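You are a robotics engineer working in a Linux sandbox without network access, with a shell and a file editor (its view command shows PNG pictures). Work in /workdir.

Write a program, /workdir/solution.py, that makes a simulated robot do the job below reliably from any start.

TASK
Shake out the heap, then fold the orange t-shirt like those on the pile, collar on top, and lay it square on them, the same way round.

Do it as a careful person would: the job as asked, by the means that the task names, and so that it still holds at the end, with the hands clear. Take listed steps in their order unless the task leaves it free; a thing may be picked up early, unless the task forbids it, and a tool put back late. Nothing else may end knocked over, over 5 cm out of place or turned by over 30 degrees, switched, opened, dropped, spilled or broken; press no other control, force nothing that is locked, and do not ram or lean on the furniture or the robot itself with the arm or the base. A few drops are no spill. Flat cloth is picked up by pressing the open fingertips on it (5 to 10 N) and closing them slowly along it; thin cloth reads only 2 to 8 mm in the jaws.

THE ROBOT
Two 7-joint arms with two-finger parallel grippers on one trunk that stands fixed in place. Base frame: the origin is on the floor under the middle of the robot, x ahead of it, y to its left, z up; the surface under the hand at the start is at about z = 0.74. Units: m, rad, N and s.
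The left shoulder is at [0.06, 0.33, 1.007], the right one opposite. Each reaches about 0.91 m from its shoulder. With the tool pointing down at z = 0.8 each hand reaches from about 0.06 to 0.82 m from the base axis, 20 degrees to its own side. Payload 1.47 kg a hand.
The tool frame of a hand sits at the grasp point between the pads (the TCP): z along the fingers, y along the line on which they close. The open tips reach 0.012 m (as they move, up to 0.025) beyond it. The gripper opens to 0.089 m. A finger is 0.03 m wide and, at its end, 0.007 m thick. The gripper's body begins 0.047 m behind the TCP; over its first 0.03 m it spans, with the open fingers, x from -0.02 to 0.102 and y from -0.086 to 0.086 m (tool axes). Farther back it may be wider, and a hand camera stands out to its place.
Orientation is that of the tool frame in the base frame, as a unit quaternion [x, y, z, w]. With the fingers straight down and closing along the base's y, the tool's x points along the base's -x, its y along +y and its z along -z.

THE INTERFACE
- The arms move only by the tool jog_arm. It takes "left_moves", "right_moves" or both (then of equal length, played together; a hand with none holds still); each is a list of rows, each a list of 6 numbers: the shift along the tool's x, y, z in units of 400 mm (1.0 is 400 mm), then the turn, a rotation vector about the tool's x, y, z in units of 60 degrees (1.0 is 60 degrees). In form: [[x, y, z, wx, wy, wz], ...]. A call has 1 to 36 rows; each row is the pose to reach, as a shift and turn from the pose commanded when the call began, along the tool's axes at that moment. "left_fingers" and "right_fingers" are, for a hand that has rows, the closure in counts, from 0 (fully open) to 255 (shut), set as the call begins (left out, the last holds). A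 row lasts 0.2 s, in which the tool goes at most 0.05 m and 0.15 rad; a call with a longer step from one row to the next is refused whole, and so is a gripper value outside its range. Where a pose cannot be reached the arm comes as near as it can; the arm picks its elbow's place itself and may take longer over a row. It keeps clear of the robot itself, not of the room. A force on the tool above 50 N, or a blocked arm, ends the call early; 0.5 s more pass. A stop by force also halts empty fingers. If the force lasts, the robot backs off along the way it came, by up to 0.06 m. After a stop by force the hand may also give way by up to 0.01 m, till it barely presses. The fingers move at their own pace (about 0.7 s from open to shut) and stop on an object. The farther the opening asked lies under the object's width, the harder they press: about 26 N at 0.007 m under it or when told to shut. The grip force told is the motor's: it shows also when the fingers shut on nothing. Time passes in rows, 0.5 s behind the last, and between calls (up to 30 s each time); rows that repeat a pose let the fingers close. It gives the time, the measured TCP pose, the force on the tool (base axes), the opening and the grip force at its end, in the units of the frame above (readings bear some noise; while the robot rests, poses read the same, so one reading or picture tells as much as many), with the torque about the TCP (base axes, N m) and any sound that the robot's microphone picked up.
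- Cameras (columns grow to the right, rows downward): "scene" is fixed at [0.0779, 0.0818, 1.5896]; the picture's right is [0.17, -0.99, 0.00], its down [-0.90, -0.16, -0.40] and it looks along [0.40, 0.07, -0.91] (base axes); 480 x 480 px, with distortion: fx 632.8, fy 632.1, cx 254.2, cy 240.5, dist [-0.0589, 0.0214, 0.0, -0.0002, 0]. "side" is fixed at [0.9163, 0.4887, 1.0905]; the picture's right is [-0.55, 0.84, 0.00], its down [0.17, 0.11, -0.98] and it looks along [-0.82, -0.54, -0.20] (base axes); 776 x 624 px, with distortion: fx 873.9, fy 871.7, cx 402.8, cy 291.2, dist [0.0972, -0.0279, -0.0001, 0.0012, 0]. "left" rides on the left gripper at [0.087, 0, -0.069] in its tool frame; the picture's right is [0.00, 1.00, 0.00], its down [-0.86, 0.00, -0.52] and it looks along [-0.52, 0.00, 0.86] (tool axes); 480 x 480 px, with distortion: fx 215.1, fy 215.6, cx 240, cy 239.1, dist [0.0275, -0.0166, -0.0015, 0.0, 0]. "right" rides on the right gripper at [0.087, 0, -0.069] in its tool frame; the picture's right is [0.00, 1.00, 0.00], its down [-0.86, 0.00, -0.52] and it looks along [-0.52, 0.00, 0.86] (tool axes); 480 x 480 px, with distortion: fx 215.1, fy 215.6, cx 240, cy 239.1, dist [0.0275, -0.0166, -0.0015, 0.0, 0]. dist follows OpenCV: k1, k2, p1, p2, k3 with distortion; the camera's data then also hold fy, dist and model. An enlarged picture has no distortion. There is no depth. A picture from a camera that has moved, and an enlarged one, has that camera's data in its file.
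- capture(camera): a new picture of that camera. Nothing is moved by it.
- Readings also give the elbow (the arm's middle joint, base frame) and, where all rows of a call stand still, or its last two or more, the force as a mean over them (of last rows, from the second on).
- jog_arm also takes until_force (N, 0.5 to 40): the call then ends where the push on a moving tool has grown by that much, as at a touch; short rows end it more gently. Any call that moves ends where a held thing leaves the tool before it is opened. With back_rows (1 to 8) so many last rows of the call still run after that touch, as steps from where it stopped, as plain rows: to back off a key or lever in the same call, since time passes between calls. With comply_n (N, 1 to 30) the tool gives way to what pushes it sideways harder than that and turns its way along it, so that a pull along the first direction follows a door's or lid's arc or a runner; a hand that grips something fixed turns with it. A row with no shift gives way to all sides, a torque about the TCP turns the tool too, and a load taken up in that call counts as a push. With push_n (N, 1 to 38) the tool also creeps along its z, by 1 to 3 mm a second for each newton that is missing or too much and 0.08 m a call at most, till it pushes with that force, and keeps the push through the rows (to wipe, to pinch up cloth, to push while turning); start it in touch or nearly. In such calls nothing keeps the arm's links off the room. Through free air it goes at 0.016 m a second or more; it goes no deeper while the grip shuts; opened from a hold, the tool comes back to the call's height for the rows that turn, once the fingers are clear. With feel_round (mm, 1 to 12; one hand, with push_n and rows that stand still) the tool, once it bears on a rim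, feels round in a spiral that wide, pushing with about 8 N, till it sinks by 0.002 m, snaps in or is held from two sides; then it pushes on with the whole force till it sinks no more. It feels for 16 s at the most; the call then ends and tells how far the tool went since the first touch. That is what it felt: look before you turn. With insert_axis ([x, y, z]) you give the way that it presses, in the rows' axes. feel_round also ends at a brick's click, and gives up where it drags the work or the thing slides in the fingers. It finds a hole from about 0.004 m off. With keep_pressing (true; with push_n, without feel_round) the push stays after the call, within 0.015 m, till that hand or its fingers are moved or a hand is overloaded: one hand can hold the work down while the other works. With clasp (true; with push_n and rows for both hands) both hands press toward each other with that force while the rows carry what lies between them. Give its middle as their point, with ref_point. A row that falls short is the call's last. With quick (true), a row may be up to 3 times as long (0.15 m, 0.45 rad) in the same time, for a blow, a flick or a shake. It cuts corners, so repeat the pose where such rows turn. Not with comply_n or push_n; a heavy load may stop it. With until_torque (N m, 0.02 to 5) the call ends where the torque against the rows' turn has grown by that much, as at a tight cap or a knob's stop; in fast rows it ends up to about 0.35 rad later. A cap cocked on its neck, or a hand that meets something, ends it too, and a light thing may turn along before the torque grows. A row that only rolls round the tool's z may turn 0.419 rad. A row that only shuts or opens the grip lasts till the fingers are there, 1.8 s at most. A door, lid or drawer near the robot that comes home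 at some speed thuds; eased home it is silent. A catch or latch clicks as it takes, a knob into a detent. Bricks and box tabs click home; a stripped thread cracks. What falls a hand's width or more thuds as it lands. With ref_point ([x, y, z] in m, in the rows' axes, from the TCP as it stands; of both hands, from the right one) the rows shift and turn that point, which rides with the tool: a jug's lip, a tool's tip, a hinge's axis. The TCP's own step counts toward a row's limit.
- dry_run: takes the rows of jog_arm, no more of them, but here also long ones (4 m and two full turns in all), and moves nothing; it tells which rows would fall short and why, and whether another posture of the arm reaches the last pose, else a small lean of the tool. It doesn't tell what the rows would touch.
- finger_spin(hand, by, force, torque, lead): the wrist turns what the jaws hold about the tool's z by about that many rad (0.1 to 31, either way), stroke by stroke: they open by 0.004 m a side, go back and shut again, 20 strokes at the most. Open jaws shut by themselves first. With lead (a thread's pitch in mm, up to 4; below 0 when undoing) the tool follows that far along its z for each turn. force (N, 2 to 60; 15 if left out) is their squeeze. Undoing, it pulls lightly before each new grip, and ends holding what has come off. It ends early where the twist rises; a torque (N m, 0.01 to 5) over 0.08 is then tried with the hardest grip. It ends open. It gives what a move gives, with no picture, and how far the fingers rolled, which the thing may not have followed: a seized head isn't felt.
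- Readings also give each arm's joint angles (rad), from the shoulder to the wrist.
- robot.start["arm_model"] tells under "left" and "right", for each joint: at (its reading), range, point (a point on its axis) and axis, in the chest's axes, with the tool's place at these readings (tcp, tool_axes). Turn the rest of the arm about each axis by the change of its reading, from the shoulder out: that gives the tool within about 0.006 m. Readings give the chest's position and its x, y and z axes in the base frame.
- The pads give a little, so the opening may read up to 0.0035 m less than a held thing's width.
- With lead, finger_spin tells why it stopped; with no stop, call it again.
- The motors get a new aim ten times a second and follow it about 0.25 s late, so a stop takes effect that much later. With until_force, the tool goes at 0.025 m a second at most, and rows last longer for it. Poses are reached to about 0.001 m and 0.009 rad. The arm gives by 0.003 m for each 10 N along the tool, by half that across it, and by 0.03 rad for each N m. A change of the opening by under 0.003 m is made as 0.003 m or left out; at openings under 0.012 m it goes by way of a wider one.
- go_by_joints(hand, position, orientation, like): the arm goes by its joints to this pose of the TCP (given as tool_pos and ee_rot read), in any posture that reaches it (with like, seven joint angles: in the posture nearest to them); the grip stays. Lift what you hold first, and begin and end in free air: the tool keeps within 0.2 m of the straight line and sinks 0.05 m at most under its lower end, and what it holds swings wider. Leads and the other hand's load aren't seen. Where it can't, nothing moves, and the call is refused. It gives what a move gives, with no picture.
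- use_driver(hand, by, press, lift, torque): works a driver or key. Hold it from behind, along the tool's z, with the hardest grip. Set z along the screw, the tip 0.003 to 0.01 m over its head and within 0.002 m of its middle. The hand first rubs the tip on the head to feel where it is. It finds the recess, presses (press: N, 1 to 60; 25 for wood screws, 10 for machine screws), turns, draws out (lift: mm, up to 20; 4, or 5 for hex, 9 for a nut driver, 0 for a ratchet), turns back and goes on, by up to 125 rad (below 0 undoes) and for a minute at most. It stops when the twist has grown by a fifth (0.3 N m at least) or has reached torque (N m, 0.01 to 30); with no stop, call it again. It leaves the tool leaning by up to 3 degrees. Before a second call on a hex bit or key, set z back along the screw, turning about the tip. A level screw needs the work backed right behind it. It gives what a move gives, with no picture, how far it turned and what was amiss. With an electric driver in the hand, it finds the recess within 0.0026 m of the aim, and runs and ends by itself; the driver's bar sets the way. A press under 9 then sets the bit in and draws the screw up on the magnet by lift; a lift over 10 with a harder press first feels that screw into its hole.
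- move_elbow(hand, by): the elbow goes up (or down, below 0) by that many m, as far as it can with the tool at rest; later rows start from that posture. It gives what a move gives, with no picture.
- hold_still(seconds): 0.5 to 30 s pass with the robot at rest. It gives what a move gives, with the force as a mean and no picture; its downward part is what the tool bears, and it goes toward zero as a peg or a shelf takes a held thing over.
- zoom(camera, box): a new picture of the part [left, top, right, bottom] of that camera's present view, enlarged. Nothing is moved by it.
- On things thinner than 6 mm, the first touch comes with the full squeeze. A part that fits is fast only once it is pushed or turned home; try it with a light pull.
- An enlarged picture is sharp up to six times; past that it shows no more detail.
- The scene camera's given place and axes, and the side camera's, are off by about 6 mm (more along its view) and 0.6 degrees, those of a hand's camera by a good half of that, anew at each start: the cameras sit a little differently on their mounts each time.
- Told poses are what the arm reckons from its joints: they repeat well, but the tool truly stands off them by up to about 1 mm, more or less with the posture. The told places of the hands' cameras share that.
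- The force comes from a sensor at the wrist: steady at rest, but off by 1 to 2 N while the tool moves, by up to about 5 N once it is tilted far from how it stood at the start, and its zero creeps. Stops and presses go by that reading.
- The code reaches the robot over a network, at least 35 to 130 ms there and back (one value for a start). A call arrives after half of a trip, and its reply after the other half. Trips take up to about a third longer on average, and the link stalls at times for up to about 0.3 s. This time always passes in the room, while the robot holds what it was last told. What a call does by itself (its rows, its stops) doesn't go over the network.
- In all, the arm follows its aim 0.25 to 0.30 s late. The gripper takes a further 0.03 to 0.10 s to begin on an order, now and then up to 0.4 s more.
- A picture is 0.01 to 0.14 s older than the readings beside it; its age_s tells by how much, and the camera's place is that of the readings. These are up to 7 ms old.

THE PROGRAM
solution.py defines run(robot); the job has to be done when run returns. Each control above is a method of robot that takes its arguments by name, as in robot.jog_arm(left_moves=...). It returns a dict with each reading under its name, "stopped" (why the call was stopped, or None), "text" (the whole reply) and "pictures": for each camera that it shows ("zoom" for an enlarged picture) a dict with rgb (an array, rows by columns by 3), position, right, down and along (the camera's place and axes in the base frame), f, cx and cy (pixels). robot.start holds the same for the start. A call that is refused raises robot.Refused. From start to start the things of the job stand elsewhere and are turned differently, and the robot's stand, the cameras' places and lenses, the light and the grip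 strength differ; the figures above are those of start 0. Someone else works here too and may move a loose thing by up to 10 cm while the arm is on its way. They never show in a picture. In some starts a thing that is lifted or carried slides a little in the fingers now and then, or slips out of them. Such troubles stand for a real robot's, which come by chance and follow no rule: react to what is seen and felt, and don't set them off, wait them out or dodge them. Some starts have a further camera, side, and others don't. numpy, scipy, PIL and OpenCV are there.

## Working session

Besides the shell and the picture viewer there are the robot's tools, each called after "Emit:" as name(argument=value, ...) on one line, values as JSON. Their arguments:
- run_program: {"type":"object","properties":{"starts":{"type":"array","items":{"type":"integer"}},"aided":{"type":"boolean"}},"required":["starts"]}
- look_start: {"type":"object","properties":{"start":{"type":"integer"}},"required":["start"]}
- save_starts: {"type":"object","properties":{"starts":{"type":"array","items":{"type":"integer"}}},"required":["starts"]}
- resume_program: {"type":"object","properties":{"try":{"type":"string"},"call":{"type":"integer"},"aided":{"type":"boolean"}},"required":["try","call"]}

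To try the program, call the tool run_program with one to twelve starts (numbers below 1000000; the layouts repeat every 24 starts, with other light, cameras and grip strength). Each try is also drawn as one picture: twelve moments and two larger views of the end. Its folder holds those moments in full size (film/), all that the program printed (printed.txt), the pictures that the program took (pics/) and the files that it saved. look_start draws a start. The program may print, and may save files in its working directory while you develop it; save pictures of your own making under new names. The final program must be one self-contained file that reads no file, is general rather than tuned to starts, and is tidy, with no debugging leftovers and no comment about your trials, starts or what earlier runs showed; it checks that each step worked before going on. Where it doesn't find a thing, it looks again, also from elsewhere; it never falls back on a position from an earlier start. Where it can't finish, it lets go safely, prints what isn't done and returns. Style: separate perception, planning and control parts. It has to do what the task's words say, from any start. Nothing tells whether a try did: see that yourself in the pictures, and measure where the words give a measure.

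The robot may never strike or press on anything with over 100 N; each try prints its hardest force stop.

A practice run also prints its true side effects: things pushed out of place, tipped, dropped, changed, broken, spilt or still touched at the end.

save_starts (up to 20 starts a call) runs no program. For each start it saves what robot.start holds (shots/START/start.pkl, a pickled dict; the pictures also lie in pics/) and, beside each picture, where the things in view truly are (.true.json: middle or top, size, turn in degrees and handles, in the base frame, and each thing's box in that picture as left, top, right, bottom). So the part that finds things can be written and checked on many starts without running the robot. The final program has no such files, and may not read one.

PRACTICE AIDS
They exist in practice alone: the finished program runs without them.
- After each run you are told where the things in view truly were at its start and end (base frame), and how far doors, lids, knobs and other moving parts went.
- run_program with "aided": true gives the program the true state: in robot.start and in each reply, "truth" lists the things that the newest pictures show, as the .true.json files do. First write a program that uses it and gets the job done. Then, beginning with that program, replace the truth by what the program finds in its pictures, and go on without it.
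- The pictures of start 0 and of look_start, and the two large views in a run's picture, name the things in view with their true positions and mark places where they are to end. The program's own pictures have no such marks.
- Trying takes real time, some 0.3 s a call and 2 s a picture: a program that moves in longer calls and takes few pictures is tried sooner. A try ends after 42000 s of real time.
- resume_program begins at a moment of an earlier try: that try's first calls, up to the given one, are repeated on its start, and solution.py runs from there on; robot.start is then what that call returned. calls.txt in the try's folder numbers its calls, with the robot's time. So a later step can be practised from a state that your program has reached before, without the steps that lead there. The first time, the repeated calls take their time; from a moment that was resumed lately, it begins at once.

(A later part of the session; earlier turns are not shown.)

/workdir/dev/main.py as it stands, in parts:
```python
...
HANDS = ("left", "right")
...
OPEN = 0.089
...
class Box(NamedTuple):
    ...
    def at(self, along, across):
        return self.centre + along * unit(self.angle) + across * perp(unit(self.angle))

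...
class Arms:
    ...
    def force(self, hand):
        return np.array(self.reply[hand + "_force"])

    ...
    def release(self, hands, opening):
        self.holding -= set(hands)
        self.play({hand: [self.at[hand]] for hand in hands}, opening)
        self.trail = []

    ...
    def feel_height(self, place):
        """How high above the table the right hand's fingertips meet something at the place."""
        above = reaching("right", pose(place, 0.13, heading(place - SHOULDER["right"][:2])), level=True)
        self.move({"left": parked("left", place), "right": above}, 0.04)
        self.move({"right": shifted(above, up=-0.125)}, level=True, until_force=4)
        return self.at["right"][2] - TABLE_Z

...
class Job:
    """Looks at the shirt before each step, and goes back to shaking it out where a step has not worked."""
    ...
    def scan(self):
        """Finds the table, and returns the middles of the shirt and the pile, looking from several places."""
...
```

View /workdir/view/m.png

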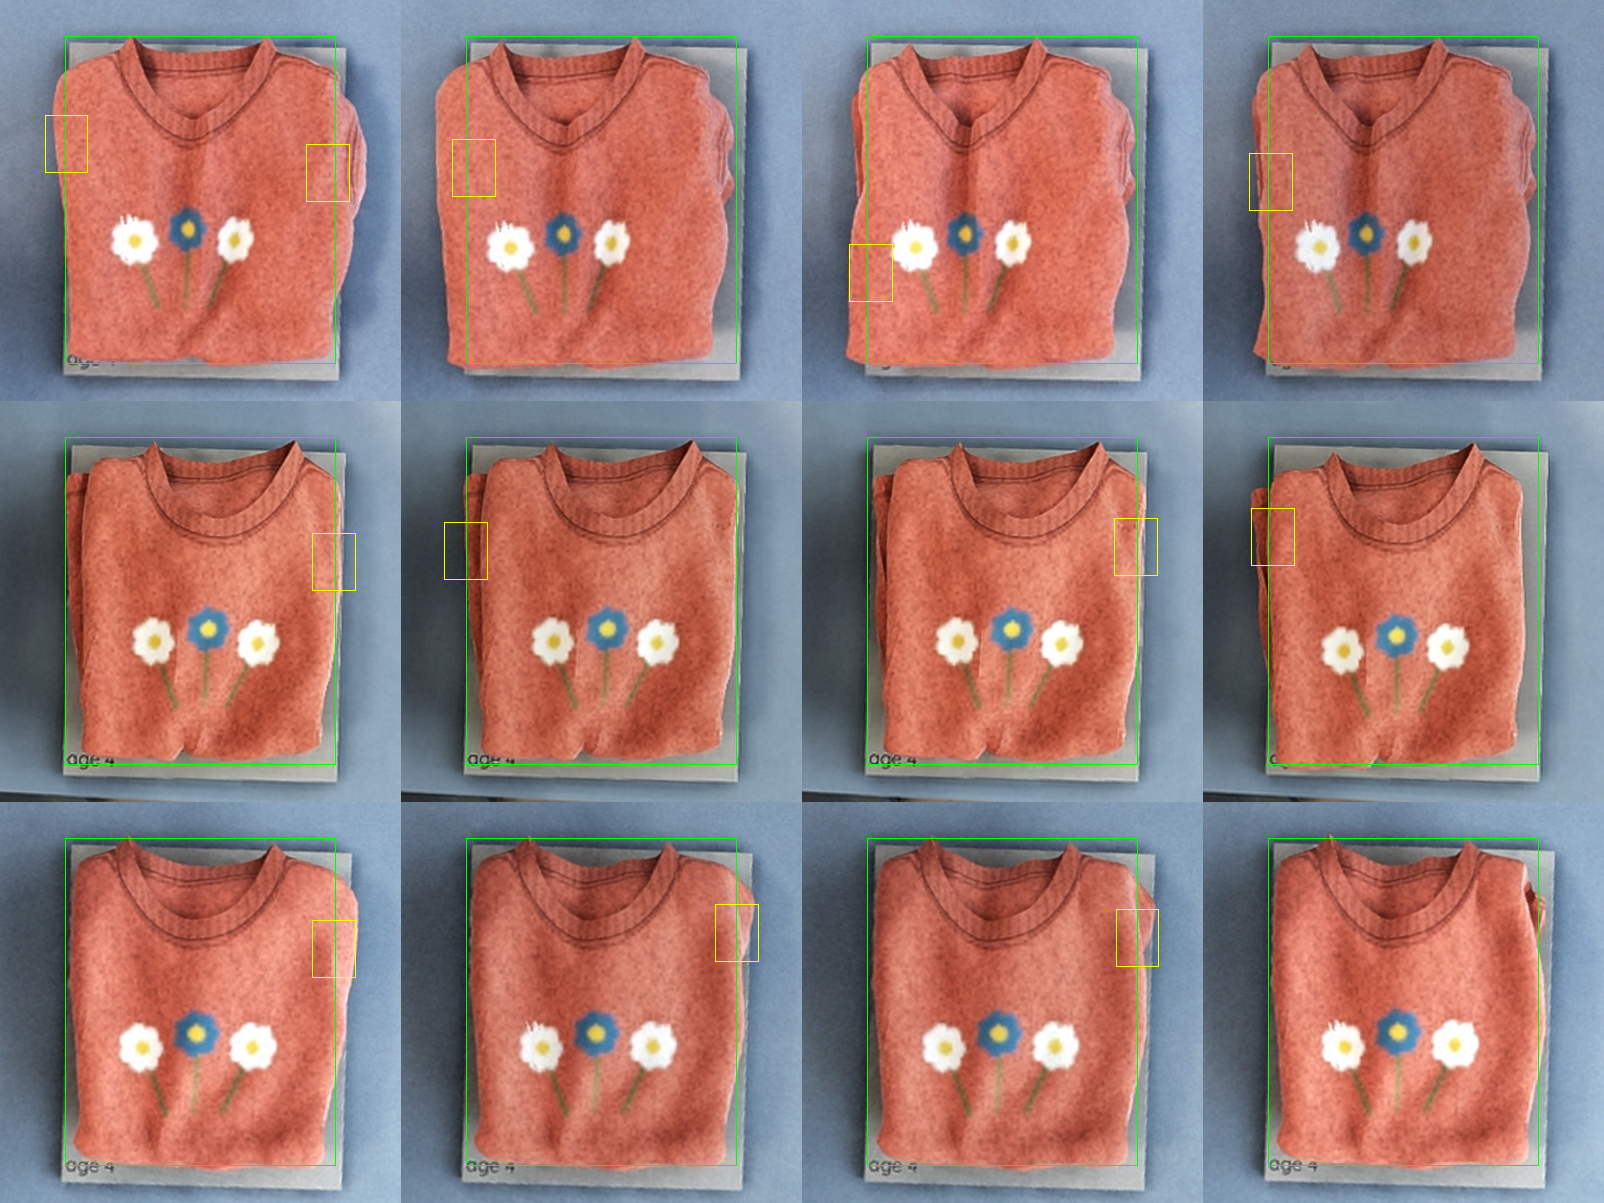

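```bash
cd /workdir && sed -n 1,130p dev/main.py
```

```text
"""Shake out a crumpled t-shirt, fold it like those on the pile and lay it on them.

The shirt is shaken out by its cuffs and then by its hem, and laid flat, face up, collar far.
Each side is folded under. The strip is picked up across its middle, laid down doubled on the
pile and squared up. Laying it takes both hands, so the pile's board is slid within their reach
and back again.

A pose is [x, y, z, yaw, lean x, lean y]: the fingertips, the heading of the hand's camera side,
and the angle by which the fingers swing from straight down towards x and y.
"""
import enum
import itertools
import math
from contextlib import suppress
from typing import NamedTuple

import cv2
import numpy as np
from scipy import ndimage
from scipy.spatial.transform import Rotation

HANDS = ("left", "right")
SIDE = {"left": 1, "right": -1}
OTHER = {"left": "right", "right": "left"}
SHOULDER = {hand: np.array([0.06, 0.33 * SIDE[hand], 1.007]) for hand in HANDS}
X, Y = np.eye(2)
TABLE_Z = 0.74
TIP = 0.024             # the shut fingertips beyond the TCP
OPEN = 0.089
BOARD_RIM = 0.0205      # the board round the shirts of the pile
VIEW_HEIGHT = 0.48
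HALF_SPAN = 0.025       # each hand from the strip's middle line, where it holds the side folded under
HALF_TILT = 0.4         # keeps the two wrists apart there
HALF_OPEN = 0.052
FIRST_DRAG = 0.03
SWING = 0.24            # how far the hands swing the hanging shirt out before they lay it
MOST_NUDGES = 3
MOST_STEPS = 34
MOST_FAILURES = 6       # in a row


class Trouble(Exception):
    """A step did not work."""


# ---------------------------------------------------------------- geometry

def unit(angle):
    return np.array([math.cos(angle), math.sin(angle)])


def perp(vector):
    return np.array([-vector[1], vector[0]])


def heading(vector):
    return math.atan2(vector[1], vector[0])


def wrap(angle):
    return (angle + math.pi) % (2 * math.pi) - math.pi


def norm(vector):
    return float(np.linalg.norm(vector))


def turn(vector):
    return Rotation.from_rotvec(vector).as_matrix()


class Table(NamedTuple):
    """The x of the near edge and the y of the left edge."""
    near: float
    left: float

    def bears(self, place):
        return place[0] > self.near + 0.04 and place[1] < self.left - 0.04


class Box(NamedTuple):
    """A level rectangle: its middle, the heading of its length, and its size."""
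    centre: np.ndarray
    angle: float
    length: float = 0.0
    width: float = 0.0

    def at(self, along, across):
        return self.centre + along * unit(self.angle) + across * perp(unit(self.angle))

    def beside(self, across):
        return self._replace(centre=self.at(0, across))

    def local(self, points):
        return (points - self.centre) @ np.column_stack([unit(self.angle), perp(unit(self.angle))])

    def corners(self, rim=0.0):
        return np.array([self.at(a * (self.length / 2 + rim), b * (self.width / 2 + rim))
                         for a in (1, -1) for b in (1, -1)])


def box_round(points, angle):
    frame = Box(np.zeros(2), angle)
    local = frame.local(points)
    low, high = local.min(0), local.max(0)
    return Box(frame.at(*(low + high) / 2), angle, *(high - low))


# ---------------------------------------------------------------- perception

def colour_cast(picture):
    """A hand camera's gain for each colour, from the hand's white housing at the foot of a whole picture."""
    rows, cols = picture["rgb"].shape[:2]
    white = np.median(picture["rgb"][-rows // 16:, 3 * cols // 8:5 * cols // 8], axis=(0, 1)) + 1
    return np.clip(white / white.mean(), 0.85, 1.15)


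def balanced(picture, cast):
    """The picture without the cast. Highlights are saturated whatever the gain, and stay so."""
    colours = [np.interp(picture["rgb"][..., k], (0, 190 * gain, 255), (0, 190, 255)) for k, gain in enumerate(cast)]
    return {**picture, "rgb": np.dstack(colours)}


def hue(rgb):
    """From red, 0, to yellow, 1."""
    return (rgb[..., 1] - rgb[..., 2]) / np.maximum(rgb[..., 0] - rgb[..., 2], 1)


class TopView:
    """A picture redrawn from straight above on a level plane; rows run along x, columns along y."""
```

```bash
cd /workdir && sed -n 655,1080p dev/main.py
```

```text
            if cost < least:
                best, least = goal, cost
    return best


def push_path(pile, goal):
    """Makes the poses of two open fingers that push the board's side, on the line of the push."""
    forward, sideways = pile.local(goal.centre)
    swing = np.clip(goal.angle - pile.angle, -4 * abs(sideways), 4 * abs(sideways))
    goal = Box(pile.at(np.clip(forward, -0.6 * abs(sideways), 0.6 * abs(sideways)), sideways), pile.angle + swing)
    side = math.copysign(1, sideways)
    half = pile.width / 2 + BOARD_RIM
    offset = np.clip(push_offset(pile, goal)[0], -0.06, 0.06)

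    def make(part, clear=0.0, height=0.0):
        box = Box(pile.centre + (goal.centre - pile.centre) * part, pile.angle + swing * part)
        lean = -0.3 * perp(unit(box.angle)) * (side < 0)
        place = box.at(offset, -side * (half + 0.015 + clear))
        return pose(place, height - 0.008, box.angle - side * math.pi / 2, lean)
    while not in_reach("right", make(0, 0.02)) and offset > -0.06:
        offset -= 0.005
    return make


# ---------------------------------------------------------------- control

class Arms:
    """Moves the hands by fingertip poses, and pinches."""

    def __init__(self, robot):
        self.robot, self.reply = robot, robot.start
        self.at = {hand: self.measured(hand) for hand in HANDS}
        self.holding = set()
        self.trail = []         # the calls since the cloth was last left alone
        self.camera_error = np.zeros(2)
        self.casts = {}

    def force(self, hand):
        return np.array(self.reply[hand + "_force"])

    def gap(self, hand):
        return self.reply[hand + "_finger_gap"]

    def joints(self, hand):
        return self.reply[hand + "_joint angles"]

    def measured(self, hand):
        """The hand's pose, its yaw counted in the turn that the wrist stands in."""
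        axes = Rotation.from_quat(self.reply[hand + "_ee_rot"]).as_matrix()
        fingers = axes[:, 2]
        tip = np.array(self.reply[hand + "_tool_pos"]) + TIP * fingers
        lean = fingers[:2] / max(norm(fingers[:2]), 1e-9) * math.acos(min(1.0, -fingers[2]))
        yaw = heading(turn([-lean[1], lean[0], 0]) @ axes[:, 0])
        rough = heading(tip - SHOULDER[hand]) + SIDE[hand] * self.joints(hand)[6]
        return np.array([*tip, rough + wrap(yaw - rough), *lean])

    def rows(self, hand, path):
        origin, back = tcp(self.at[hand]), tool_axes(self.at[hand]).T
        shifts = [back @ (tcp(p) - origin) / 0.4 for p in path]
        turns = [Rotation.from_matrix(back @ tool_axes(p)).as_rotvec() / (math.pi / 3) for p in path]
        return np.hstack([shifts, turns]).tolist()

    def play(self, paths, opening=None, **options):
        """Runs paths of equal length, one pose a row."""
        for start in range(0, len(next(iter(paths.values()))), 36):
            part = {hand: path[start:start + 36] for hand, path in paths.items()}
            call = {hand + "_moves": self.rows(hand, path) for hand, path in part.items()}
            if opening is not None:
                call.update({hand + "_fingers": round(255 * (1 - opening / OPEN)) for hand in part})
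            self.reply = self.robot.jog_arm(**call, **options)
            stopped, missed = self.reply["stopped"], self.take_stock(part, opening == 0)
            if any(self.gap(hand) < 0.0013 or "left the tool" in (stopped or "") for hand in self.holding):
                raise Trouble("a hand has no cloth in it")
            if missed:
                raise Trouble("an arm could not reach")
            if stopped and "until_force" not in options:
                raise Trouble("an arm was stopped: " + stopped)
            if stopped:
                return

    def take_stock(self, paths, pinched):
        """Notes where a call has left the hands. Returns whether one fell far short."""
        stopped, short = self.reply["stopped"], "out of reach" in self.reply["text"]
        paths = {hand: np.array([self.at[hand], *path]) for hand, path in paths.items()}
        errors = {hand: self.measured(hand) - path for hand, path in paths.items()}
        done = sum(np.linalg.norm(error[:, :3], axis=1) for error in errors.values()).argmin() + 1 if stopped else None
        self.trail.append(({hand: path[:done] for hand, path in paths.items()}, pinched))
        for hand, path in paths.items():
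            off = norm(errors[hand][-1, :3]) > 0.008 and norm(self.force(hand)) < 4
            self.at[hand] = self.measured(hand) if stopped or short or off else path[-1]
        return short and any(norm(error[-1, :3]) > 0.05 or norm(error[-1, 4:]) > 0.4 for error in errors.values())

    def move(self, goals, opening=None, step=0.047, level=False, **options):
        """Takes the hands together through their poses, leaning them where the reach asks for it."""
        goals = {hand: np.atleast_2d(goal) for hand, goal in goals.items()}

        def rows_between(a, b):
            shift = max(norm(tcp(a[hand]) - tcp(b[hand])) for hand in goals)
            swing = max(Rotation.from_matrix(tool_axes(a[hand]).T @ tool_axes(b[hand])).magnitude() for hand in goals)
            return max(shift / step, swing / 0.14)

        def split(a, b):
            half = {hand: (a[hand] + b[hand]) / 2 for hand in goals}
            return [b] if rows_between(a, b) < 1.05 else split(a, half) + split(half, b)

        rows = [{hand: self.at[hand] for hand in goals}]
        last = rows[0]
        for k in range(max(map(len, goals.values()))):
            goal = {hand: path[min(k, len(path) - 1)] for hand, path in goals.items()}
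            count = max(1, math.ceil(rows_between(last, goal)))
            for part in np.arange(1, count + 1) / count:
                rows += split(rows[-1], {hand: reaching(hand, last[hand] + (goal[hand] - last[hand]) * part, level)
                                         for hand in goals})
            last = goal
        self.play({hand: [row[hand] for row in rows[1:]] for hand in goals}, opening, **options)

    def release(self, hands, opening):
        self.holding -= set(hands)
        self.play({hand: [self.at[hand]] for hand in hands}, opening)
        self.trail = []

    def back_out(self):
        """Retraces the trail, so that the cloth is laid back and let go where it was pinched."""
        self.holding = set()
        for paths, pinched in self.trail[::-1]:
            with suppress(Trouble, self.robot.Refused):
                self.move({hand: path[::-1] for hand, path in paths.items()}, 0.05 if pinched else None)
        with suppress(Trouble, self.robot.Refused):
            self.release(HANDS, 0.05)

    def right_elbows(self, hands):
        """Brings an elbow that has drifted sideways back above its arm, where it can't meet the other."""
        for hand in hands:
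            if abs(self.joints(hand)[2]) > 0.6:
                p = self.at[hand]
                try:
                    self.reply = self.robot.go_by_joints(
                        hand=hand, position=tcp(p).tolist(), like=upright_posture(hand, p),
                        orientation=Rotation.from_matrix(tool_axes(p)).as_quat().tolist())
                except self.robot.Refused:
                    continue
                self.at[hand] = self.measured(hand)

    def pinch(self, grips, opening, above=0.07, thickness=0.0):
        """Presses the open fingertips on the cloth and shuts them along it."""
        def raised(p, height):
            return shifted(p, up=height + thickness + 0.013 * abs(tool_axes(p)[2, 0]) + (0.04 - opening) / 10)
        self.move({hand: reaching(hand, raised(p, above)) for hand, p in grips.items()}, opening)
        self.right_elbows(grips)
        free = {hand: self.force(hand)[2] for hand in grips}
        self.move({hand: [raised(p, 0.014), raised(p, 0.0)] for hand, p in grips.items()})
        for _ in range(4):
            press = {hand: self.force(hand)[2] - free[hand] for hand in grips}
            wrong = [hand for hand in grips if not 2.8 < press[hand] < 12]
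            if not wrong:
                break
            self.move({hand: shifted(self.at[hand], up=(press[hand] - 6) * 0.0004) for hand in wrong})
        self.holding |= set(grips)
        self.play({hand: [self.at[hand]] * 2 for hand in grips}, 0.0)

    def pinch_in_line(self, grips, first, opening):
        """Pinches two places one behind the other: the near hand goes first and rolls out of the way."""
        self.pinch({first: grips[first]}, opening)
        self.move({first: pose(grips[first], 0.012, grips[first][3], grips[first][4:] - SIDE[first] * 0.5 * Y)})
        self.pinch({OTHER[first]: grips[OTHER[first]]}, opening)

    def flick(self, paths):
        self.play({hand: [reaching(hand, p) for p in path] for hand, path in paths.items()}, quick=True)

    def shake(self, tension, give):
        """Draws the cloth taut between the hands and shakes it. Returns half the way between them."""
        if (self.force("right") - self.force("left"))[1] / 2 < 0.6 * tension:
            self.move({hand: shifted(self.at[hand], SIDE[hand] * give * Y) for hand in HANDS}, until_force=tension)
        self.flick({hand: [shifted(self.at[hand], up=up) for up in (0.06, -0.03, 0.06, -0.03, 0.0)] for hand in HANDS})
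        return (self.at["left"][1] - self.at["right"][1]) / 2

    def feel_height(self, place):
        """How high above the table the right hand's fingertips meet something at the place."""
        above = reaching("right", pose(place, 0.13, heading(place - SHOULDER["right"][:2])), level=True)
        self.move({"left": parked("left", place), "right": above}, 0.04)
        self.move({"right": shifted(above, up=-0.125)}, level=True, until_force=4)
        return self.at["right"][2] - TABLE_Z

    def picture(self, hand, box=(0, 0, 480, 480)):
        """A camera's first picture has to be a whole one: it tells the colour cast."""
        picture = self.robot.zoom(camera=hand, box=list(box))["pictures"]["zoom"]
        return balanced(picture, self.casts.setdefault(hand, colour_cast(picture)))

    def look_from(self, goals):
        """Lifts the hands clear of the cloth and takes them to their poses."""
        self.move({hand: [shifted(self.at[hand], up=max(0.0, TABLE_Z + 0.13 - self.at[hand][2])), goal]
                   for hand, goal in goals.items()})
        self.right_elbows(HANDS)
        self.trail = []

    def look(self, place, yaw=0.0):
        """A picture from above the place, with the other hand out of the way."""
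        hand = "left" if place[1] > 0.22 else "right"
        self.look_from({hand: view_pose(place, VIEW_HEIGHT, yaw), OTHER[hand]: parked(OTHER[hand], place)})
        picture = self.picture(hand, (90, 0, 390, 300))
        return {**picture, "position": picture["position"] - np.append(self.camera_error, 0) * (hand == "right")}


# ---------------------------------------------------------------- the job

class Stage(enum.IntEnum):
    """What the last step should have made of the shirt."""
    HEAP = 0
    HEM_LEFT = 1
    FLAT = 2
    ONE_SIDE = 3
    STRIP = 4
    ON_PILE = 5
    UNTIDY = 6
    DONE = 7


LEFT_TO_DO = {
    Stage.HEAP: "the shirt is not shaken out, folded or laid on the pile",
    Stage.HEM_LEFT: "the shirt is not spread flat, folded or laid on the pile",
    Stage.FLAT: "the shirt is not folded or laid on the pile",
    Stage.ONE_SIDE: "the shirt is only partly folded, and not on the pile",
    Stage.STRIP: "the shirt is only partly folded, and not on the pile",
    Stage.ON_PILE: "the shirt lies on the pile, but is not squared up",
    Stage.UNTIDY: "the shirt lies on the pile, but not neatly",
}


class Job:
    """Looks at the shirt before each step, and goes back to shaking it out where a step has not worked."""

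    def __init__(self, robot):
        self.arms = Arms(robot)
        self.stage = Stage.HEAP
        self.table = self.site = None
        self.pile = self.top = self.print_area = None
        self.home = None            # where the pile stood, once it has been pushed
        self.place = self.shirt = None      # where the shirt should be, and how it was last seen
        self.held = []              # where the corners that it was last shaken by were put down
        self.stray = 0.0            # the area of orange that was last seen beside the shirt and the pile
        self.hem_shakes = self.nudges = 0

    # looking

    def scan(self):
        """Finds the table, and returns the middles of the shirt and the pile, looking from several places."""
        for x, left, right in ((0.53, 0.25, -0.33), (0.66, 0.1, -0.5), (0.45, 0.45, -0.1)):
            self.arms.look_from({hand: view_pose(np.array([x, y]), 0.54) for hand, y in zip(HANDS, (left, right))})
            pictures = [self.arms.picture(hand) for hand in HANDS]
            table = self.table or find_table(pictures)
            blobs = [blob for blob in overview(pictures).blobs(table) if table.bears(blob.centre)][:2]
            if len(blobs) >= (2 if self.stage < Stage.ON_PILE else 1):
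                self.table = table
                blobs.sort(key=squareness if self.pile is None else lambda blob: -norm(blob.centre - self.pile.centre))
                return blobs[0].centre, blobs[-1].centre
        raise Trouble("the shirt and the pile are not both to be seen on the table")

    def cloth_on_pile(self, place, height, yaw=0.0):
        """The cloth at the place, seen at that height above the table; looks again if it lies elsewhere."""
        for _ in range(3):
            blobs = top_view(self.arms.look(place, yaw), place, height).blobs(self.table)
            blob = min(blobs, key=lambda blob: norm(blob.centre - place), default=None)
            if blob and norm(blob.centre - place) < 0.06:
                return blob
            place = blob.centre if blob and norm(blob.centre - place) < 0.16 else self.scan()[1]
        raise Trouble("the pile is not to be seen")

    def survey(self):
        """Finds the shirt and measures the pile. Two views of the pile tell the camera's error."""
        self.arms.release(HANDS, OPEN)
        self.place, place = self.scan()
        self.top = self.arms.feel_height(place)
        if self.top < 0.02:
            raise Trouble("the pile is not where it was seen")
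        turned, blob = (self.cloth_on_pile(place, self.top - 0.008, yaw) for yaw in (-math.pi / 2, 0.0))
        self.arms.camera_error = camera_error(blob, turned)
        pile = folded_box(blob)
        self.pile, self.print_area = pile._replace(centre=pile.centre - self.arms.camera_error), blob.printed

    def see_pile(self, expected):
        height = self.top + (0.015 if self.stage >= Stage.ON_PILE else -0.008)
        seen = squared_box(self.cloth_on_pile(expected.centre, height), expected.angle)
        self.pile = self.pile._replace(centre=seen.centre, angle=seen.angle)

    def see_shirt(self):
        for _ in range(3):
            view = top_view(self.arms.look(self.place), self.place)
            view.hide(self.pile.corners(), self.top, 0.014)
            blobs = view.blobs(self.table, faint=True)
            if blobs and norm(blobs[0].centre - self.place) < 0.09:
                self.shirt = blobs[0]
                return self.shirt
            self.place = blobs[0].centre if blobs else self.scan()[0]
        raise Trouble("the shirt is not to be seen")

    def check_unmoved(self):
        """Makes sure, from where the hands are, that no cloth lies where there was none."""
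        view = top_view(self.arms.picture("right"), self.shirt.centre, cell=0.002)
        view.hide(self.shirt.outline, 0.06 if self.stage < Stage.FLAT else 0.025, 0.018)
        view.hide(self.pile.corners(), self.top, 0.022)
        before, self.stray = self.stray, view.orange_area(self.table)
        if self.stray > before + 0.001:
            self.see_pile(self.pile)
            raise Trouble("something has been moved")

    # the pile

    def slide_pile(self, goal):
        """Pushes the board sideways to the goal."""
        for pushes in range(3):
            if abs(self.pile.local(goal.centre)[1]) < (0.025 if pushes else 0.015):
                break
            self.home = self.home or self.pile
            make = push_path(self.pile, goal)
            self.arms.move({"right": [make(0, 0.02, 0.2), make(0, 0.02)]}, OPEN, level=True)
            self.arms.move({"right": [make(part) for part in np.linspace(0, 1, 5)]}, step=0.025, level=True)
            self.arms.move({"right": [make(1, 0.02), make(1, 0.02, 0.14)]}, level=True)
            self.see_pile(goal)

    def make_room(self):
        """Sets the pile aside if it is in the way, and plans where to work."""
        if pile_aside(self.pile, self.table) is not self.pile:
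            self.see_pile(self.pile)
            self.slide_pile(pile_aside(self.home or self.pile, self.table))
        self.site = plan_site(self.table, self.pile)

    def pile_is_home(self):
        return self.home is None or norm(self.pile.centre - self.home.centre) < 0.045 and \
            abs(self.pile.angle - self.home.angle) < 0.45

    def put_pile_back(self):
        if self.home:
            self.slide_pile(self.home)

    # the shirt

    def take(self, grips, opening, first=None, **options):
        self.arms.move(ready_poses(grips, first))
        self.check_unmoved()
        if first:
            self.arms.pinch_in_line(grips, first, opening)
        else:
            self.arms.pinch(grips, opening, **options)

    def carry(self, place, goal, height, level=0.0):
        """Draws the shirt by one place on it to the goal, carried at that height."""
        arms = self.arms
        hand, grip = lone_grip(place)
        arms.move({hand: shifted(grip, up=0.2), OTHER[hand]: parked(OTHER[hand], goal)})
        arms.pinch({hand: grip}, 0.04, thickness=level)
        over = goal - SIDE[hand] * 0.6 * height * Y
        arms.move({hand: [shifted(grip, up=height), pose(over, height, grip[3]), pose(goal, 0.015, grip[3])]})
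        arms.release([hand], 0.05)
        self.place = goal

    def shake_by_ends(self, ends):
        arms, site = self.arms, self.site
        grips = end_grips(ends)
        middle = np.array([site.sideways[0] - 0.04, site.flat[1]])
        for hand, grip in grips.items():
            if too_far(hand, grip):
                return self.carry(grip[:2], middle + 0.1 * (grip[:2] - middle) / norm(grip[:2] - middle), 0.02)
        apart = grips["left"][:2] - grips["right"][:2]
        self.take(grips, 0.04, "right" if apart[1] < 0.01 and apart[0] > 0.25 else None, above=0.13)
        half = max(0.12, norm(apart) / 2 - 0.015)
        arms.move({hand: [shifted(arms.at[hand], up=0.08), hung_by_ends(hand, middle, 0.40, 0, half)] for hand in HANDS})
        arms.move(sideways_lay(site, middle, arms.shake(4, max(0.01, 0.24 - half))))
        arms.release(HANDS, 0.06)
        self.stage, self.place = Stage.HEM_LEFT, site.sideways - 0.13 * Y
        self.held, self.hem_shakes = [arms.at[hand][:2] for hand in HANDS], 0
        arms.move({"left": [shifted(arms.at["left"], 0.03 * Y, 0.07), shifted(arms.at["left"], 0.25 * Y, 0.17)],
                   "right": [shifted(arms.at["right"], up=0.07), shifted(arms.at["right"], -0.1 * (X + Y), 0.2)]})

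    def shake_by_hem(self, hem):
        arms = self.arms
        grips = hem_grips(hem)
        self.take(grips, 0.032, "right" if hem.angle < -0.8 else None)
        make, half = hung_by_hem(hem, grips), hem.width / 2 - 0.024
        start, middle = hem.at(0.12, 0), np.array([self.site.far - SWING, self.site.flat[1]])
        arms.move(both(make, *((start + (middle - start) * k, 0.18 + 0.3 * k, k, half) for k in np.linspace(0, 1, 5))))
        arms.flick(flat_lay(self.site, make, arms.shake(1.5, 0.035)))
        arms.release(HANDS, 0.042)
        self.stage, self.place = Stage.FLAT, self.site.flat + 0.2 * X
        self.held, self.hem_shakes = [arms.at[hand][:2] for hand in HANDS], self.hem_shakes + 1

    def fold_under(self, line, side, end):
        """Folds one side under along the line; the fold ends that far inside of where the line was."""
        arms = self.arms
        out = side * perp(unit(line.angle))
        grips, first = line_grips(line.at(0.032 - line.length / 2, 0), line.at(line.length / 2 - 0.063, 0))
        self.take(grips, 0.04, first)
        arms.move(tuck_path(grips, first, out, end))
        self.stage = Stage.ONE_SIDE if side > 0 else Stage.STRIP
        self.place = line.centre - out * (end + 0.09)
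        for hand in (OTHER[first], first):
            lowered, away = tuck_release(hand, grips[hand], first, out, end)
            arms.move({hand: lowered})
            arms.release([hand], 0.02)
            arms.move({hand: away})

    def fold_left(self, body, width):
        """The fold is drawn out to smooth it, and as far as the pile needs the room."""
        drag = max(self.site.strip - body.centre[1] - 0.028, min(FIRST_DRAG, self.table.left - body.centre[1] - 0.13))
        self.fold_under(body.beside(width / 2 - 0.0035), 1, -drag)

    def fold_right(self, left_half, width):
        """The line shares the first fold's error between width and symmetry. A drag would undo that fold."""
        self.fold_under(left_half.beside(-0.75 * width), -1, 0.008)

    def lay_on_pile(self, strip):
        """The hands keep to the side with the narrower flap, away from the collar, so that each pinch holds a flap."""
        arms, offset = self.arms, np.clip(-collar_offset(self.shirt, strip), -0.012, 0.012)
        self.see_pile(self.pile)
        self.slide_pile(pile_stand(self.pile, self.home or self.pile, self.top, strip, self.table))
        self.take({hand: reaching(hand, across(strip.beside(offset), hand, -0.006, 0.0), level=True) for hand in HANDS},
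                  HALF_OPEN, thickness=0.002)
        path = pile_lay(self.pile.beside(offset), self.top)
        arms.move({hand: [shifted(arms.at[hand], up=0.3), path[hand][0]] for hand in HANDS})
        arms.move(path)
        arms.release(HANDS, 0.025)
        self.stage, self.nudges = Stage.ON_PILE, 0
        back = -0.035 * unit(self.pile.angle)
        arms.move({hand: [shifted(arms.at[hand], back, 0.015), shifted(arms.at[hand], back + SIDE[hand] * 0.03 * Y, 0.1)]
                   for hand in HANDS})

    def square_up(self):
```

```bash
cd /workdir && cat dev/xs.py; tail -12 dev/main.py; cat > dev/xt.py <<'E'


def run(robot):
    job = Job(robot); a = job.arms
    a.release(HANDS, OPEN)
    _, place = job.scan()
    out = []
    for k in range(3):
        top = a.feel_height(place)
        f = a.force("right")[2]
        r = robot.hold_still(seconds=0.5)
        out.append((round(top, 4), round(f, 1), round(r["right_force"][2], 1), round(r["right_tool_pos"][2] - 0.024 - 0.74, 4), np.round(a.at["right"][4:], 2).tolist()))
    print(out)
E
cat dev/main.py dev/xt.py > solution.py
```

```text
def run(robot):
    job = Job(robot)
    try:
        job.survey()
        blob = job.see_shirt()
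        grips = end_grips(loose_ends(blob, job.table, []))
        job.arms.move(ready_poses(grips, None))
        job.check_unmoved()
    except Trouble as why:
        print("TROUBLE", why)
        return
    import json
    json.dump(dict(table=list(job.table), pile=[*job.pile.centre, *job.pile[1:]], top=job.top, stray=job.stray, area=blob.area,
                   printed=job.print_area, err=list(job.arms.camera_error), grips=[list(g[:4]) for g in grips.values()]), open("out.json", "w"), default=float)
            if self.stage == Stage.DONE or too_late or failures == MOST_FAILURES:
                break
            failures = 0 if self.tried(self.step) else failures + 1
        if not self.tried(self.put_pile_back):
            self.tried(lambda: (self.see_pile(self.pile), self.put_pile_back()))
        undone = [LEFT_TO_DO[self.stage]] if self.stage in LEFT_TO_DO else []
        return undone + ["the pile is not back in its place"] * (not self.pile_is_home())


def run(robot):
    undone = Job(robot).do()
    print("Not done: " + "; ".join(undone) if undone else "The shirt lies folded on the pile.")
```

Emit:
run_program(starts=[192006,192021,168022,300011,192000], aided=true)

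```text
start 192006: the program ran to its end; ended at 28 s after 13 calls; force stops 0; side effects: fair pile is still touched; picture: runs/044_start192006/film.png
truly, at the start (base frame, m): orange t-shirt middle [0.545, -0.043, 0.772], its own corners (two of the hem, then the upper outer ends) [[0.521, -0.118, 0.741], [0.54, -0.048, 0.741], [0.655, -0.033, 0.741], [0.454, -0.066, 0.741]], the middle of its top edge [0.597, 0.027, 0.745], 20% lying open; folded orange t-shirt middle [0.578, -0.485, 0.783], turned -92.0 degrees; folded orange t-shirt middle [0.575, -0.488, 0.762], turned -94.0 degrees; pile board middle [0.572, -0.488, 0.746], turned -93.0 degrees
truly, at the end (base frame, m): orange t-shirt middle [0.545, -0.043, 0.772], its own corners (two of the hem, then the upper outer ends) [[0.521, -0.118, 0.741], [0.54, -0.048, 0.741], [0.655, -0.033, 0.741], [0.454, -0.066, 0.741]], the middle of its top edge [0.597, 0.027, 0.745], 20% lying open; folded orange t-shirt middle [0.578, -0.486, 0.782], turned -92.0 degrees; folded orange t-shirt middle [0.575, -0.488, 0.762], turned -94.0 degrees; pile board middle [0.572, -0.488, 0.746], turned -93.0 degrees
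[(np.float64(0.0529), np.float64(0.2), 0.1, 0.0534, [-0.0, -0.0]), (np.float64(0.053), np.float64(0.2), 0.3, 0.0533, [0.0, 0.0]), (np.float64(0.0514), np.float64(0.6), 1.2, 0.0524, [0.0, 0.0])]

start 192021: the program ran to its end; ended at 29 s after 13 calls; force stops 0; side effects: fair pile is still touched; picture: runs/044_start192021/film.png
truly, at the start (base frame, m): orange t-shirt middle [0.475, -0.125, 0.772], its own corners (two of the hem, then the upper outer ends) [[0.479, -0.204, 0.741], [0.471, -0.132, 0.741], [0.573, -0.076, 0.741], [0.398, -0.18, 0.741]], the middle of its top edge [0.497, -0.041, 0.745], 20% lying open
truly, at the end (base frame, m): orange t-shirt middle [0.475, -0.125, 0.772], its own corners (two of the hem, then the upper outer ends) [[0.479, -0.204, 0.741], [0.471, -0.132, 0.741], [0.573, -0.076, 0.741], [0.398, -0.18, 0.741]], the middle of its top edge [0.497, -0.041, 0.745], 20% lying open; folded orange t-shirt middle [0.602, -0.629, 0.78], turned -88.0 degrees; folded orange t-shirt middle [0.599, -0.632, 0.761], turned -90.0 degrees; pile board middle [0.596, -0.632, 0.746], turned -89.0 degrees
[(np.float64(0.0535), np.float64(-0.5), 1.0, 0.054, [0.0, -0.0]), (np.float64(0.0537), np.float64(-0.5), -0.4, 0.0545, [-0.0, 0.0]), (np.float64(0.0501), np.float64(1.3), 1.6, 0.0507, [0.0, -0.0])]

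start 168022: the program ran to its end; ended at 29 s after 13 calls; force stops 0; side effects: fair pile is still touched; picture: runs/044_start168022/film.png
truly, at the start (base frame, m): orange t-shirt middle [0.623, -0.131, 0.772], its own corners (two of the hem, then the upper outer ends) [[0.62, -0.21, 0.741], [0.619, -0.138, 0.741], [0.726, -0.092, 0.741], [0.541, -0.178, 0.741]], the middle of its top edge [0.654, -0.05, 0.745], 20% lying open
truly, at the end (base frame, m): orange t-shirt middle [0.623, -0.131, 0.772], its own corners (two of the hem, then the upper outer ends) [[0.62, -0.21, 0.741], [0.619, -0.138, 0.741], [0.726, -0.092, 0.741], [0.541, -0.178, 0.741]], the middle of its top edge [0.654, -0.05, 0.745], 20% lying open; folded orange t-shirt middle [0.63, -0.511, 0.779], turned -98.0 degrees; folded orange t-shirt middle [0.627, -0.514, 0.761], turned -100.0 degrees; pile board middle [0.624, -0.513, 0.746], turned -99.0 degrees
[(np.float64(0.053), np.float64(0.1), 0.4, 0.0534, [-0.0, -0.0]), (np.float64(0.0528), np.float64(-0.2), 0.3, 0.0535, [-0.0, 0.0]), (np.float64(0.0477), np.float64(1.7), 1.5, 0.0483, [-0.0, 0.0])]

start 300011: the program ran to its end; ended at 29 s after 13 calls; force stops 0; side effects: none; picture: runs/044_start300011/film.png
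truly, at the start (base frame, m): orange t-shirt middle [0.598, 0.012, 0.772], its own corners (two of the hem, then the upper outer ends) [[0.6, -0.067, 0.741], [0.594, 0.005, 0.741], [0.698, 0.059, 0.741], [0.519, -0.04, 0.741]], the middle of its top edge [0.623, 0.095, 0.745], 20% lying open; folded orange t-shirt middle [0.651, -0.478, 0.783], turned -107.0 degrees; folded orange t-shirt middle [0.648, -0.48, 0.762], turned -108.0 degrees
truly, at the end (base frame, m): orange t-shirt middle [0.598, 0.012, 0.772], its own corners (two of the hem, then the upper outer ends) [[0.6, -0.067, 0.741], [0.594, 0.005, 0.741], [0.698, 0.059, 0.741], [0.519, -0.04, 0.741]], the middle of its top edge [0.623, 0.095, 0.745], 20% lying open; folded orange t-shirt middle [0.651, -0.478, 0.782], turned -107.0 degrees; folded orange t-shirt middle [0.648, -0.48, 0.762], turned -108.0 degrees; pile board middle [0.645, -0.479, 0.746], turned -107.0 degrees
[(np.float64(0.0533), np.float64(0.8), 0.7, 0.0534, [0.0, 0.0]), (np.float64(0.0534), np.float64(-0.1), 0.0, 0.054, [-0.01, 0.0]), (np.float64(0.0523), np.float64(1.3), 1.7, 0.0526, [-0.0, -0.0])]

start 192000: the program ran to its end; ended at 27 s after 13 calls; force stops 0; side effects: fair pile is still touched; picture: runs/044_start192000/film.png
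truly, at the start (base frame, m): orange t-shirt middle [0.394, 0.091, 0.772], its own corners (two of the hem, then the upper outer ends) [[0.414, 0.014, 0.741], [0.392, 0.084, 0.741], [0.482, 0.158, 0.741], [0.329, 0.023, 0.741]], the middle of its top edge [0.401, 0.178, 0.745], 21% lying open; folded orange t-shirt middle [0.497, -0.347, 0.783], turned -79.0 degrees
truly, at the end (base frame, m): orange t-shirt middle [0.394, 0.091, 0.772], its own corners (two of the hem, then the upper outer ends) [[0.414, 0.014, 0.741], [0.392, 0.084, 0.741], [0.482, 0.158, 0.741], [0.329, 0.023, 0.741]], the middle of its top edge [0.401, 0.178, 0.745], 21% lying open; folded orange t-shirt middle [0.497, -0.347, 0.783], turned -79.0 degrees; folded orange t-shirt middle [0.495, -0.351, 0.762], turned -80.0 degrees; pile board middle [0.492, -0.351, 0.746], turned -80.0 degrees
[(np.float64(0.0535), np.float64(0.2), 0.1, 0.0537, [0.0, -0.0]), (np.float64(0.0525), np.float64(2.2), 0.7, 0.053, [-0.0, -0.0]), (np.float64(0.0535), np.float64(0.1), 0.1, 0.0537, [0.0, 0.0])]
```

```bash
cd /workdir && head -12 runs/043_start192006/calls.txt; head -12 runs/043_start192021/calls.txt;  head -12 runs/041_start168022/calls.txt; cat > solution.py <<'E'
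def run(robot):
    s = robot.start
    print(s["t"], s["stopped"], round(s["right_tool_pos"][2] - 0.764, 4), s["right_force"])
E
```

```text
1 0.9 s jog_arm
2 6.3 s jog_arm
3 6.4 s zoom
4 6.5 s zoom
5 9.9 s jog_arm
6 14.1 s jog_arm
7 17.9 s jog_arm
8 20.2 s go_by_joints
9 20.3 s zoom
10 23.9 s jog_arm
11 23.9 s zoom
12 27.8 s jog_arm
1 0.9 s jog_arm
2 6.4 s jog_arm
3 6.6 s zoom
4 6.7 s zoom
5 10.5 s jog_arm
6 15.2 s jog_arm
7 18.7 s jog_arm
8 20.4 s go_by_joints
9 22.2 s go_by_joints
10 22.3 s zoom
11 25.8 s jog_arm
12 26.0 s zoom
1 0.8 s jog_arm
2 6.3 s jog_arm
3 6.4 s zoom
4 6.6 s zoom
5 9.4 s jog_arm
6 13.9 s jog_arm
7 16.9 s jog_arm
8 18.5 s go_by_joints
9 18.6 s zoom
10 22.0 s jog_arm
11 22.1 s zoom
12 25.8 s jog_arm
```

Emit:
resume_program(try="043_start192006", call=6)

```text
start 192006: the program ran to its end; ended at 14 s after 0 calls; force stops 0; side effects: fair pile is still touched; picture: runs/045_start192006/film.png
truly, at the start (base frame, m): orange t-shirt middle [0.545, -0.043, 0.772], its own corners (two of the hem, then the upper outer ends) [[0.521, -0.118, 0.741], [0.54, -0.048, 0.741], [0.655, -0.033, 0.741], [0.454, -0.066, 0.741]], the middle of its top edge [0.597, 0.027, 0.745], 20% lying open; folded orange t-shirt middle [0.578, -0.485, 0.783], turned -92.0 degrees; folded orange t-shirt middle [0.575, -0.488, 0.762], turned -94.0 degrees; pile board middle [0.572, -0.488, 0.746], turned -93.0 degrees
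truly, at the end (base frame, m): orange t-shirt middle [0.545, -0.043, 0.772], its own corners (two of the hem, then the upper outer ends) [[0.521, -0.118, 0.741], [0.54, -0.048, 0.741], [0.655, -0.033, 0.741], [0.454, -0.066, 0.741]], the middle of its top edge [0.597, 0.027, 0.745], 20% lying open; folded orange t-shirt middle [0.578, -0.486, 0.783], turned -92.0 degrees; folded orange t-shirt middle [0.575, -0.488, 0.762], turned -94.0 degrees; pile board middle [0.572, -0.488, 0.746], turned -93.0 degrees
14.1 stopped in row 3 (right hand): the force on the tool changed by as much as was asked; the commanded pose now lies on the row's line, as far along as the tool got 0.053 [-0.1, -0.1, 0.1]
```

Emit:
resume_program(try="043_start192021", call=6)

```text
start 192021: the program ran to its end; ended at 15 s after 0 calls; force stops 0; side effects: fair pile is still touched; picture: runs/046_start192021/film.png
truly, at the start (base frame, m): orange t-shirt middle [0.475, -0.125, 0.772], its own corners (two of the hem, then the upper outer ends) [[0.479, -0.204, 0.741], [0.471, -0.132, 0.741], [0.573, -0.076, 0.741], [0.398, -0.18, 0.741]], the middle of its top edge [0.497, -0.041, 0.745], 20% lying open
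truly, at the end (base frame, m): orange t-shirt middle [0.475, -0.125, 0.772], its own corners (two of the hem, then the upper outer ends) [[0.479, -0.204, 0.741], [0.471, -0.132, 0.741], [0.573, -0.076, 0.741], [0.398, -0.18, 0.741]], the middle of its top edge [0.497, -0.041, 0.745], 20% lying open; folded orange t-shirt middle [0.602, -0.629, 0.779], turned -88.0 degrees; folded orange t-shirt middle [0.599, -0.632, 0.761], turned -90.0 degrees; pile board middle [0.596, -0.632, 0.746], turned -89.0 degrees
15.2 stopped in row 3 (right hand): the force on the tool changed by as much as was asked; the commanded pose now lies on the row's line, as far along as the tool got 0.0483 [0.7, -0.2, 2.0]
```

Emit:
resume_program(try="041_start168022", call=6)

```text
start 168022: the program ran to its end; ended at 14 s after 0 calls; force stops 0; side effects: fair pile is still touched; picture: runs/047_start168022/film.png
truly, at the start (base frame, m): orange t-shirt middle [0.623, -0.131, 0.772], its own corners (two of the hem, then the upper outer ends) [[0.62, -0.21, 0.741], [0.619, -0.138, 0.741], [0.726, -0.092, 0.741], [0.541, -0.178, 0.741]], the middle of its top edge [0.654, -0.05, 0.745], 20% lying open
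truly, at the end (base frame, m): orange t-shirt middle [0.623, -0.131, 0.772], its own corners (two of the hem, then the upper outer ends) [[0.62, -0.21, 0.741], [0.619, -0.138, 0.741], [0.726, -0.092, 0.741], [0.541, -0.178, 0.741]], the middle of its top edge [0.654, -0.05, 0.745], 20% lying open; folded orange t-shirt middle [0.63, -0.512, 0.778], turned -98.0 degrees; folded orange t-shirt middle [0.627, -0.514, 0.761], turned -100.0 degrees; pile board middle [0.624, -0.513, 0.746], turned -99.0 degrees
13.9 stopped in row 3 (right hand): the force on the tool changed by as much as was asked; the commanded pose now lies on the row's line, as far along as the tool got 0.047 [-0.2, -0.3, 1.4]
```

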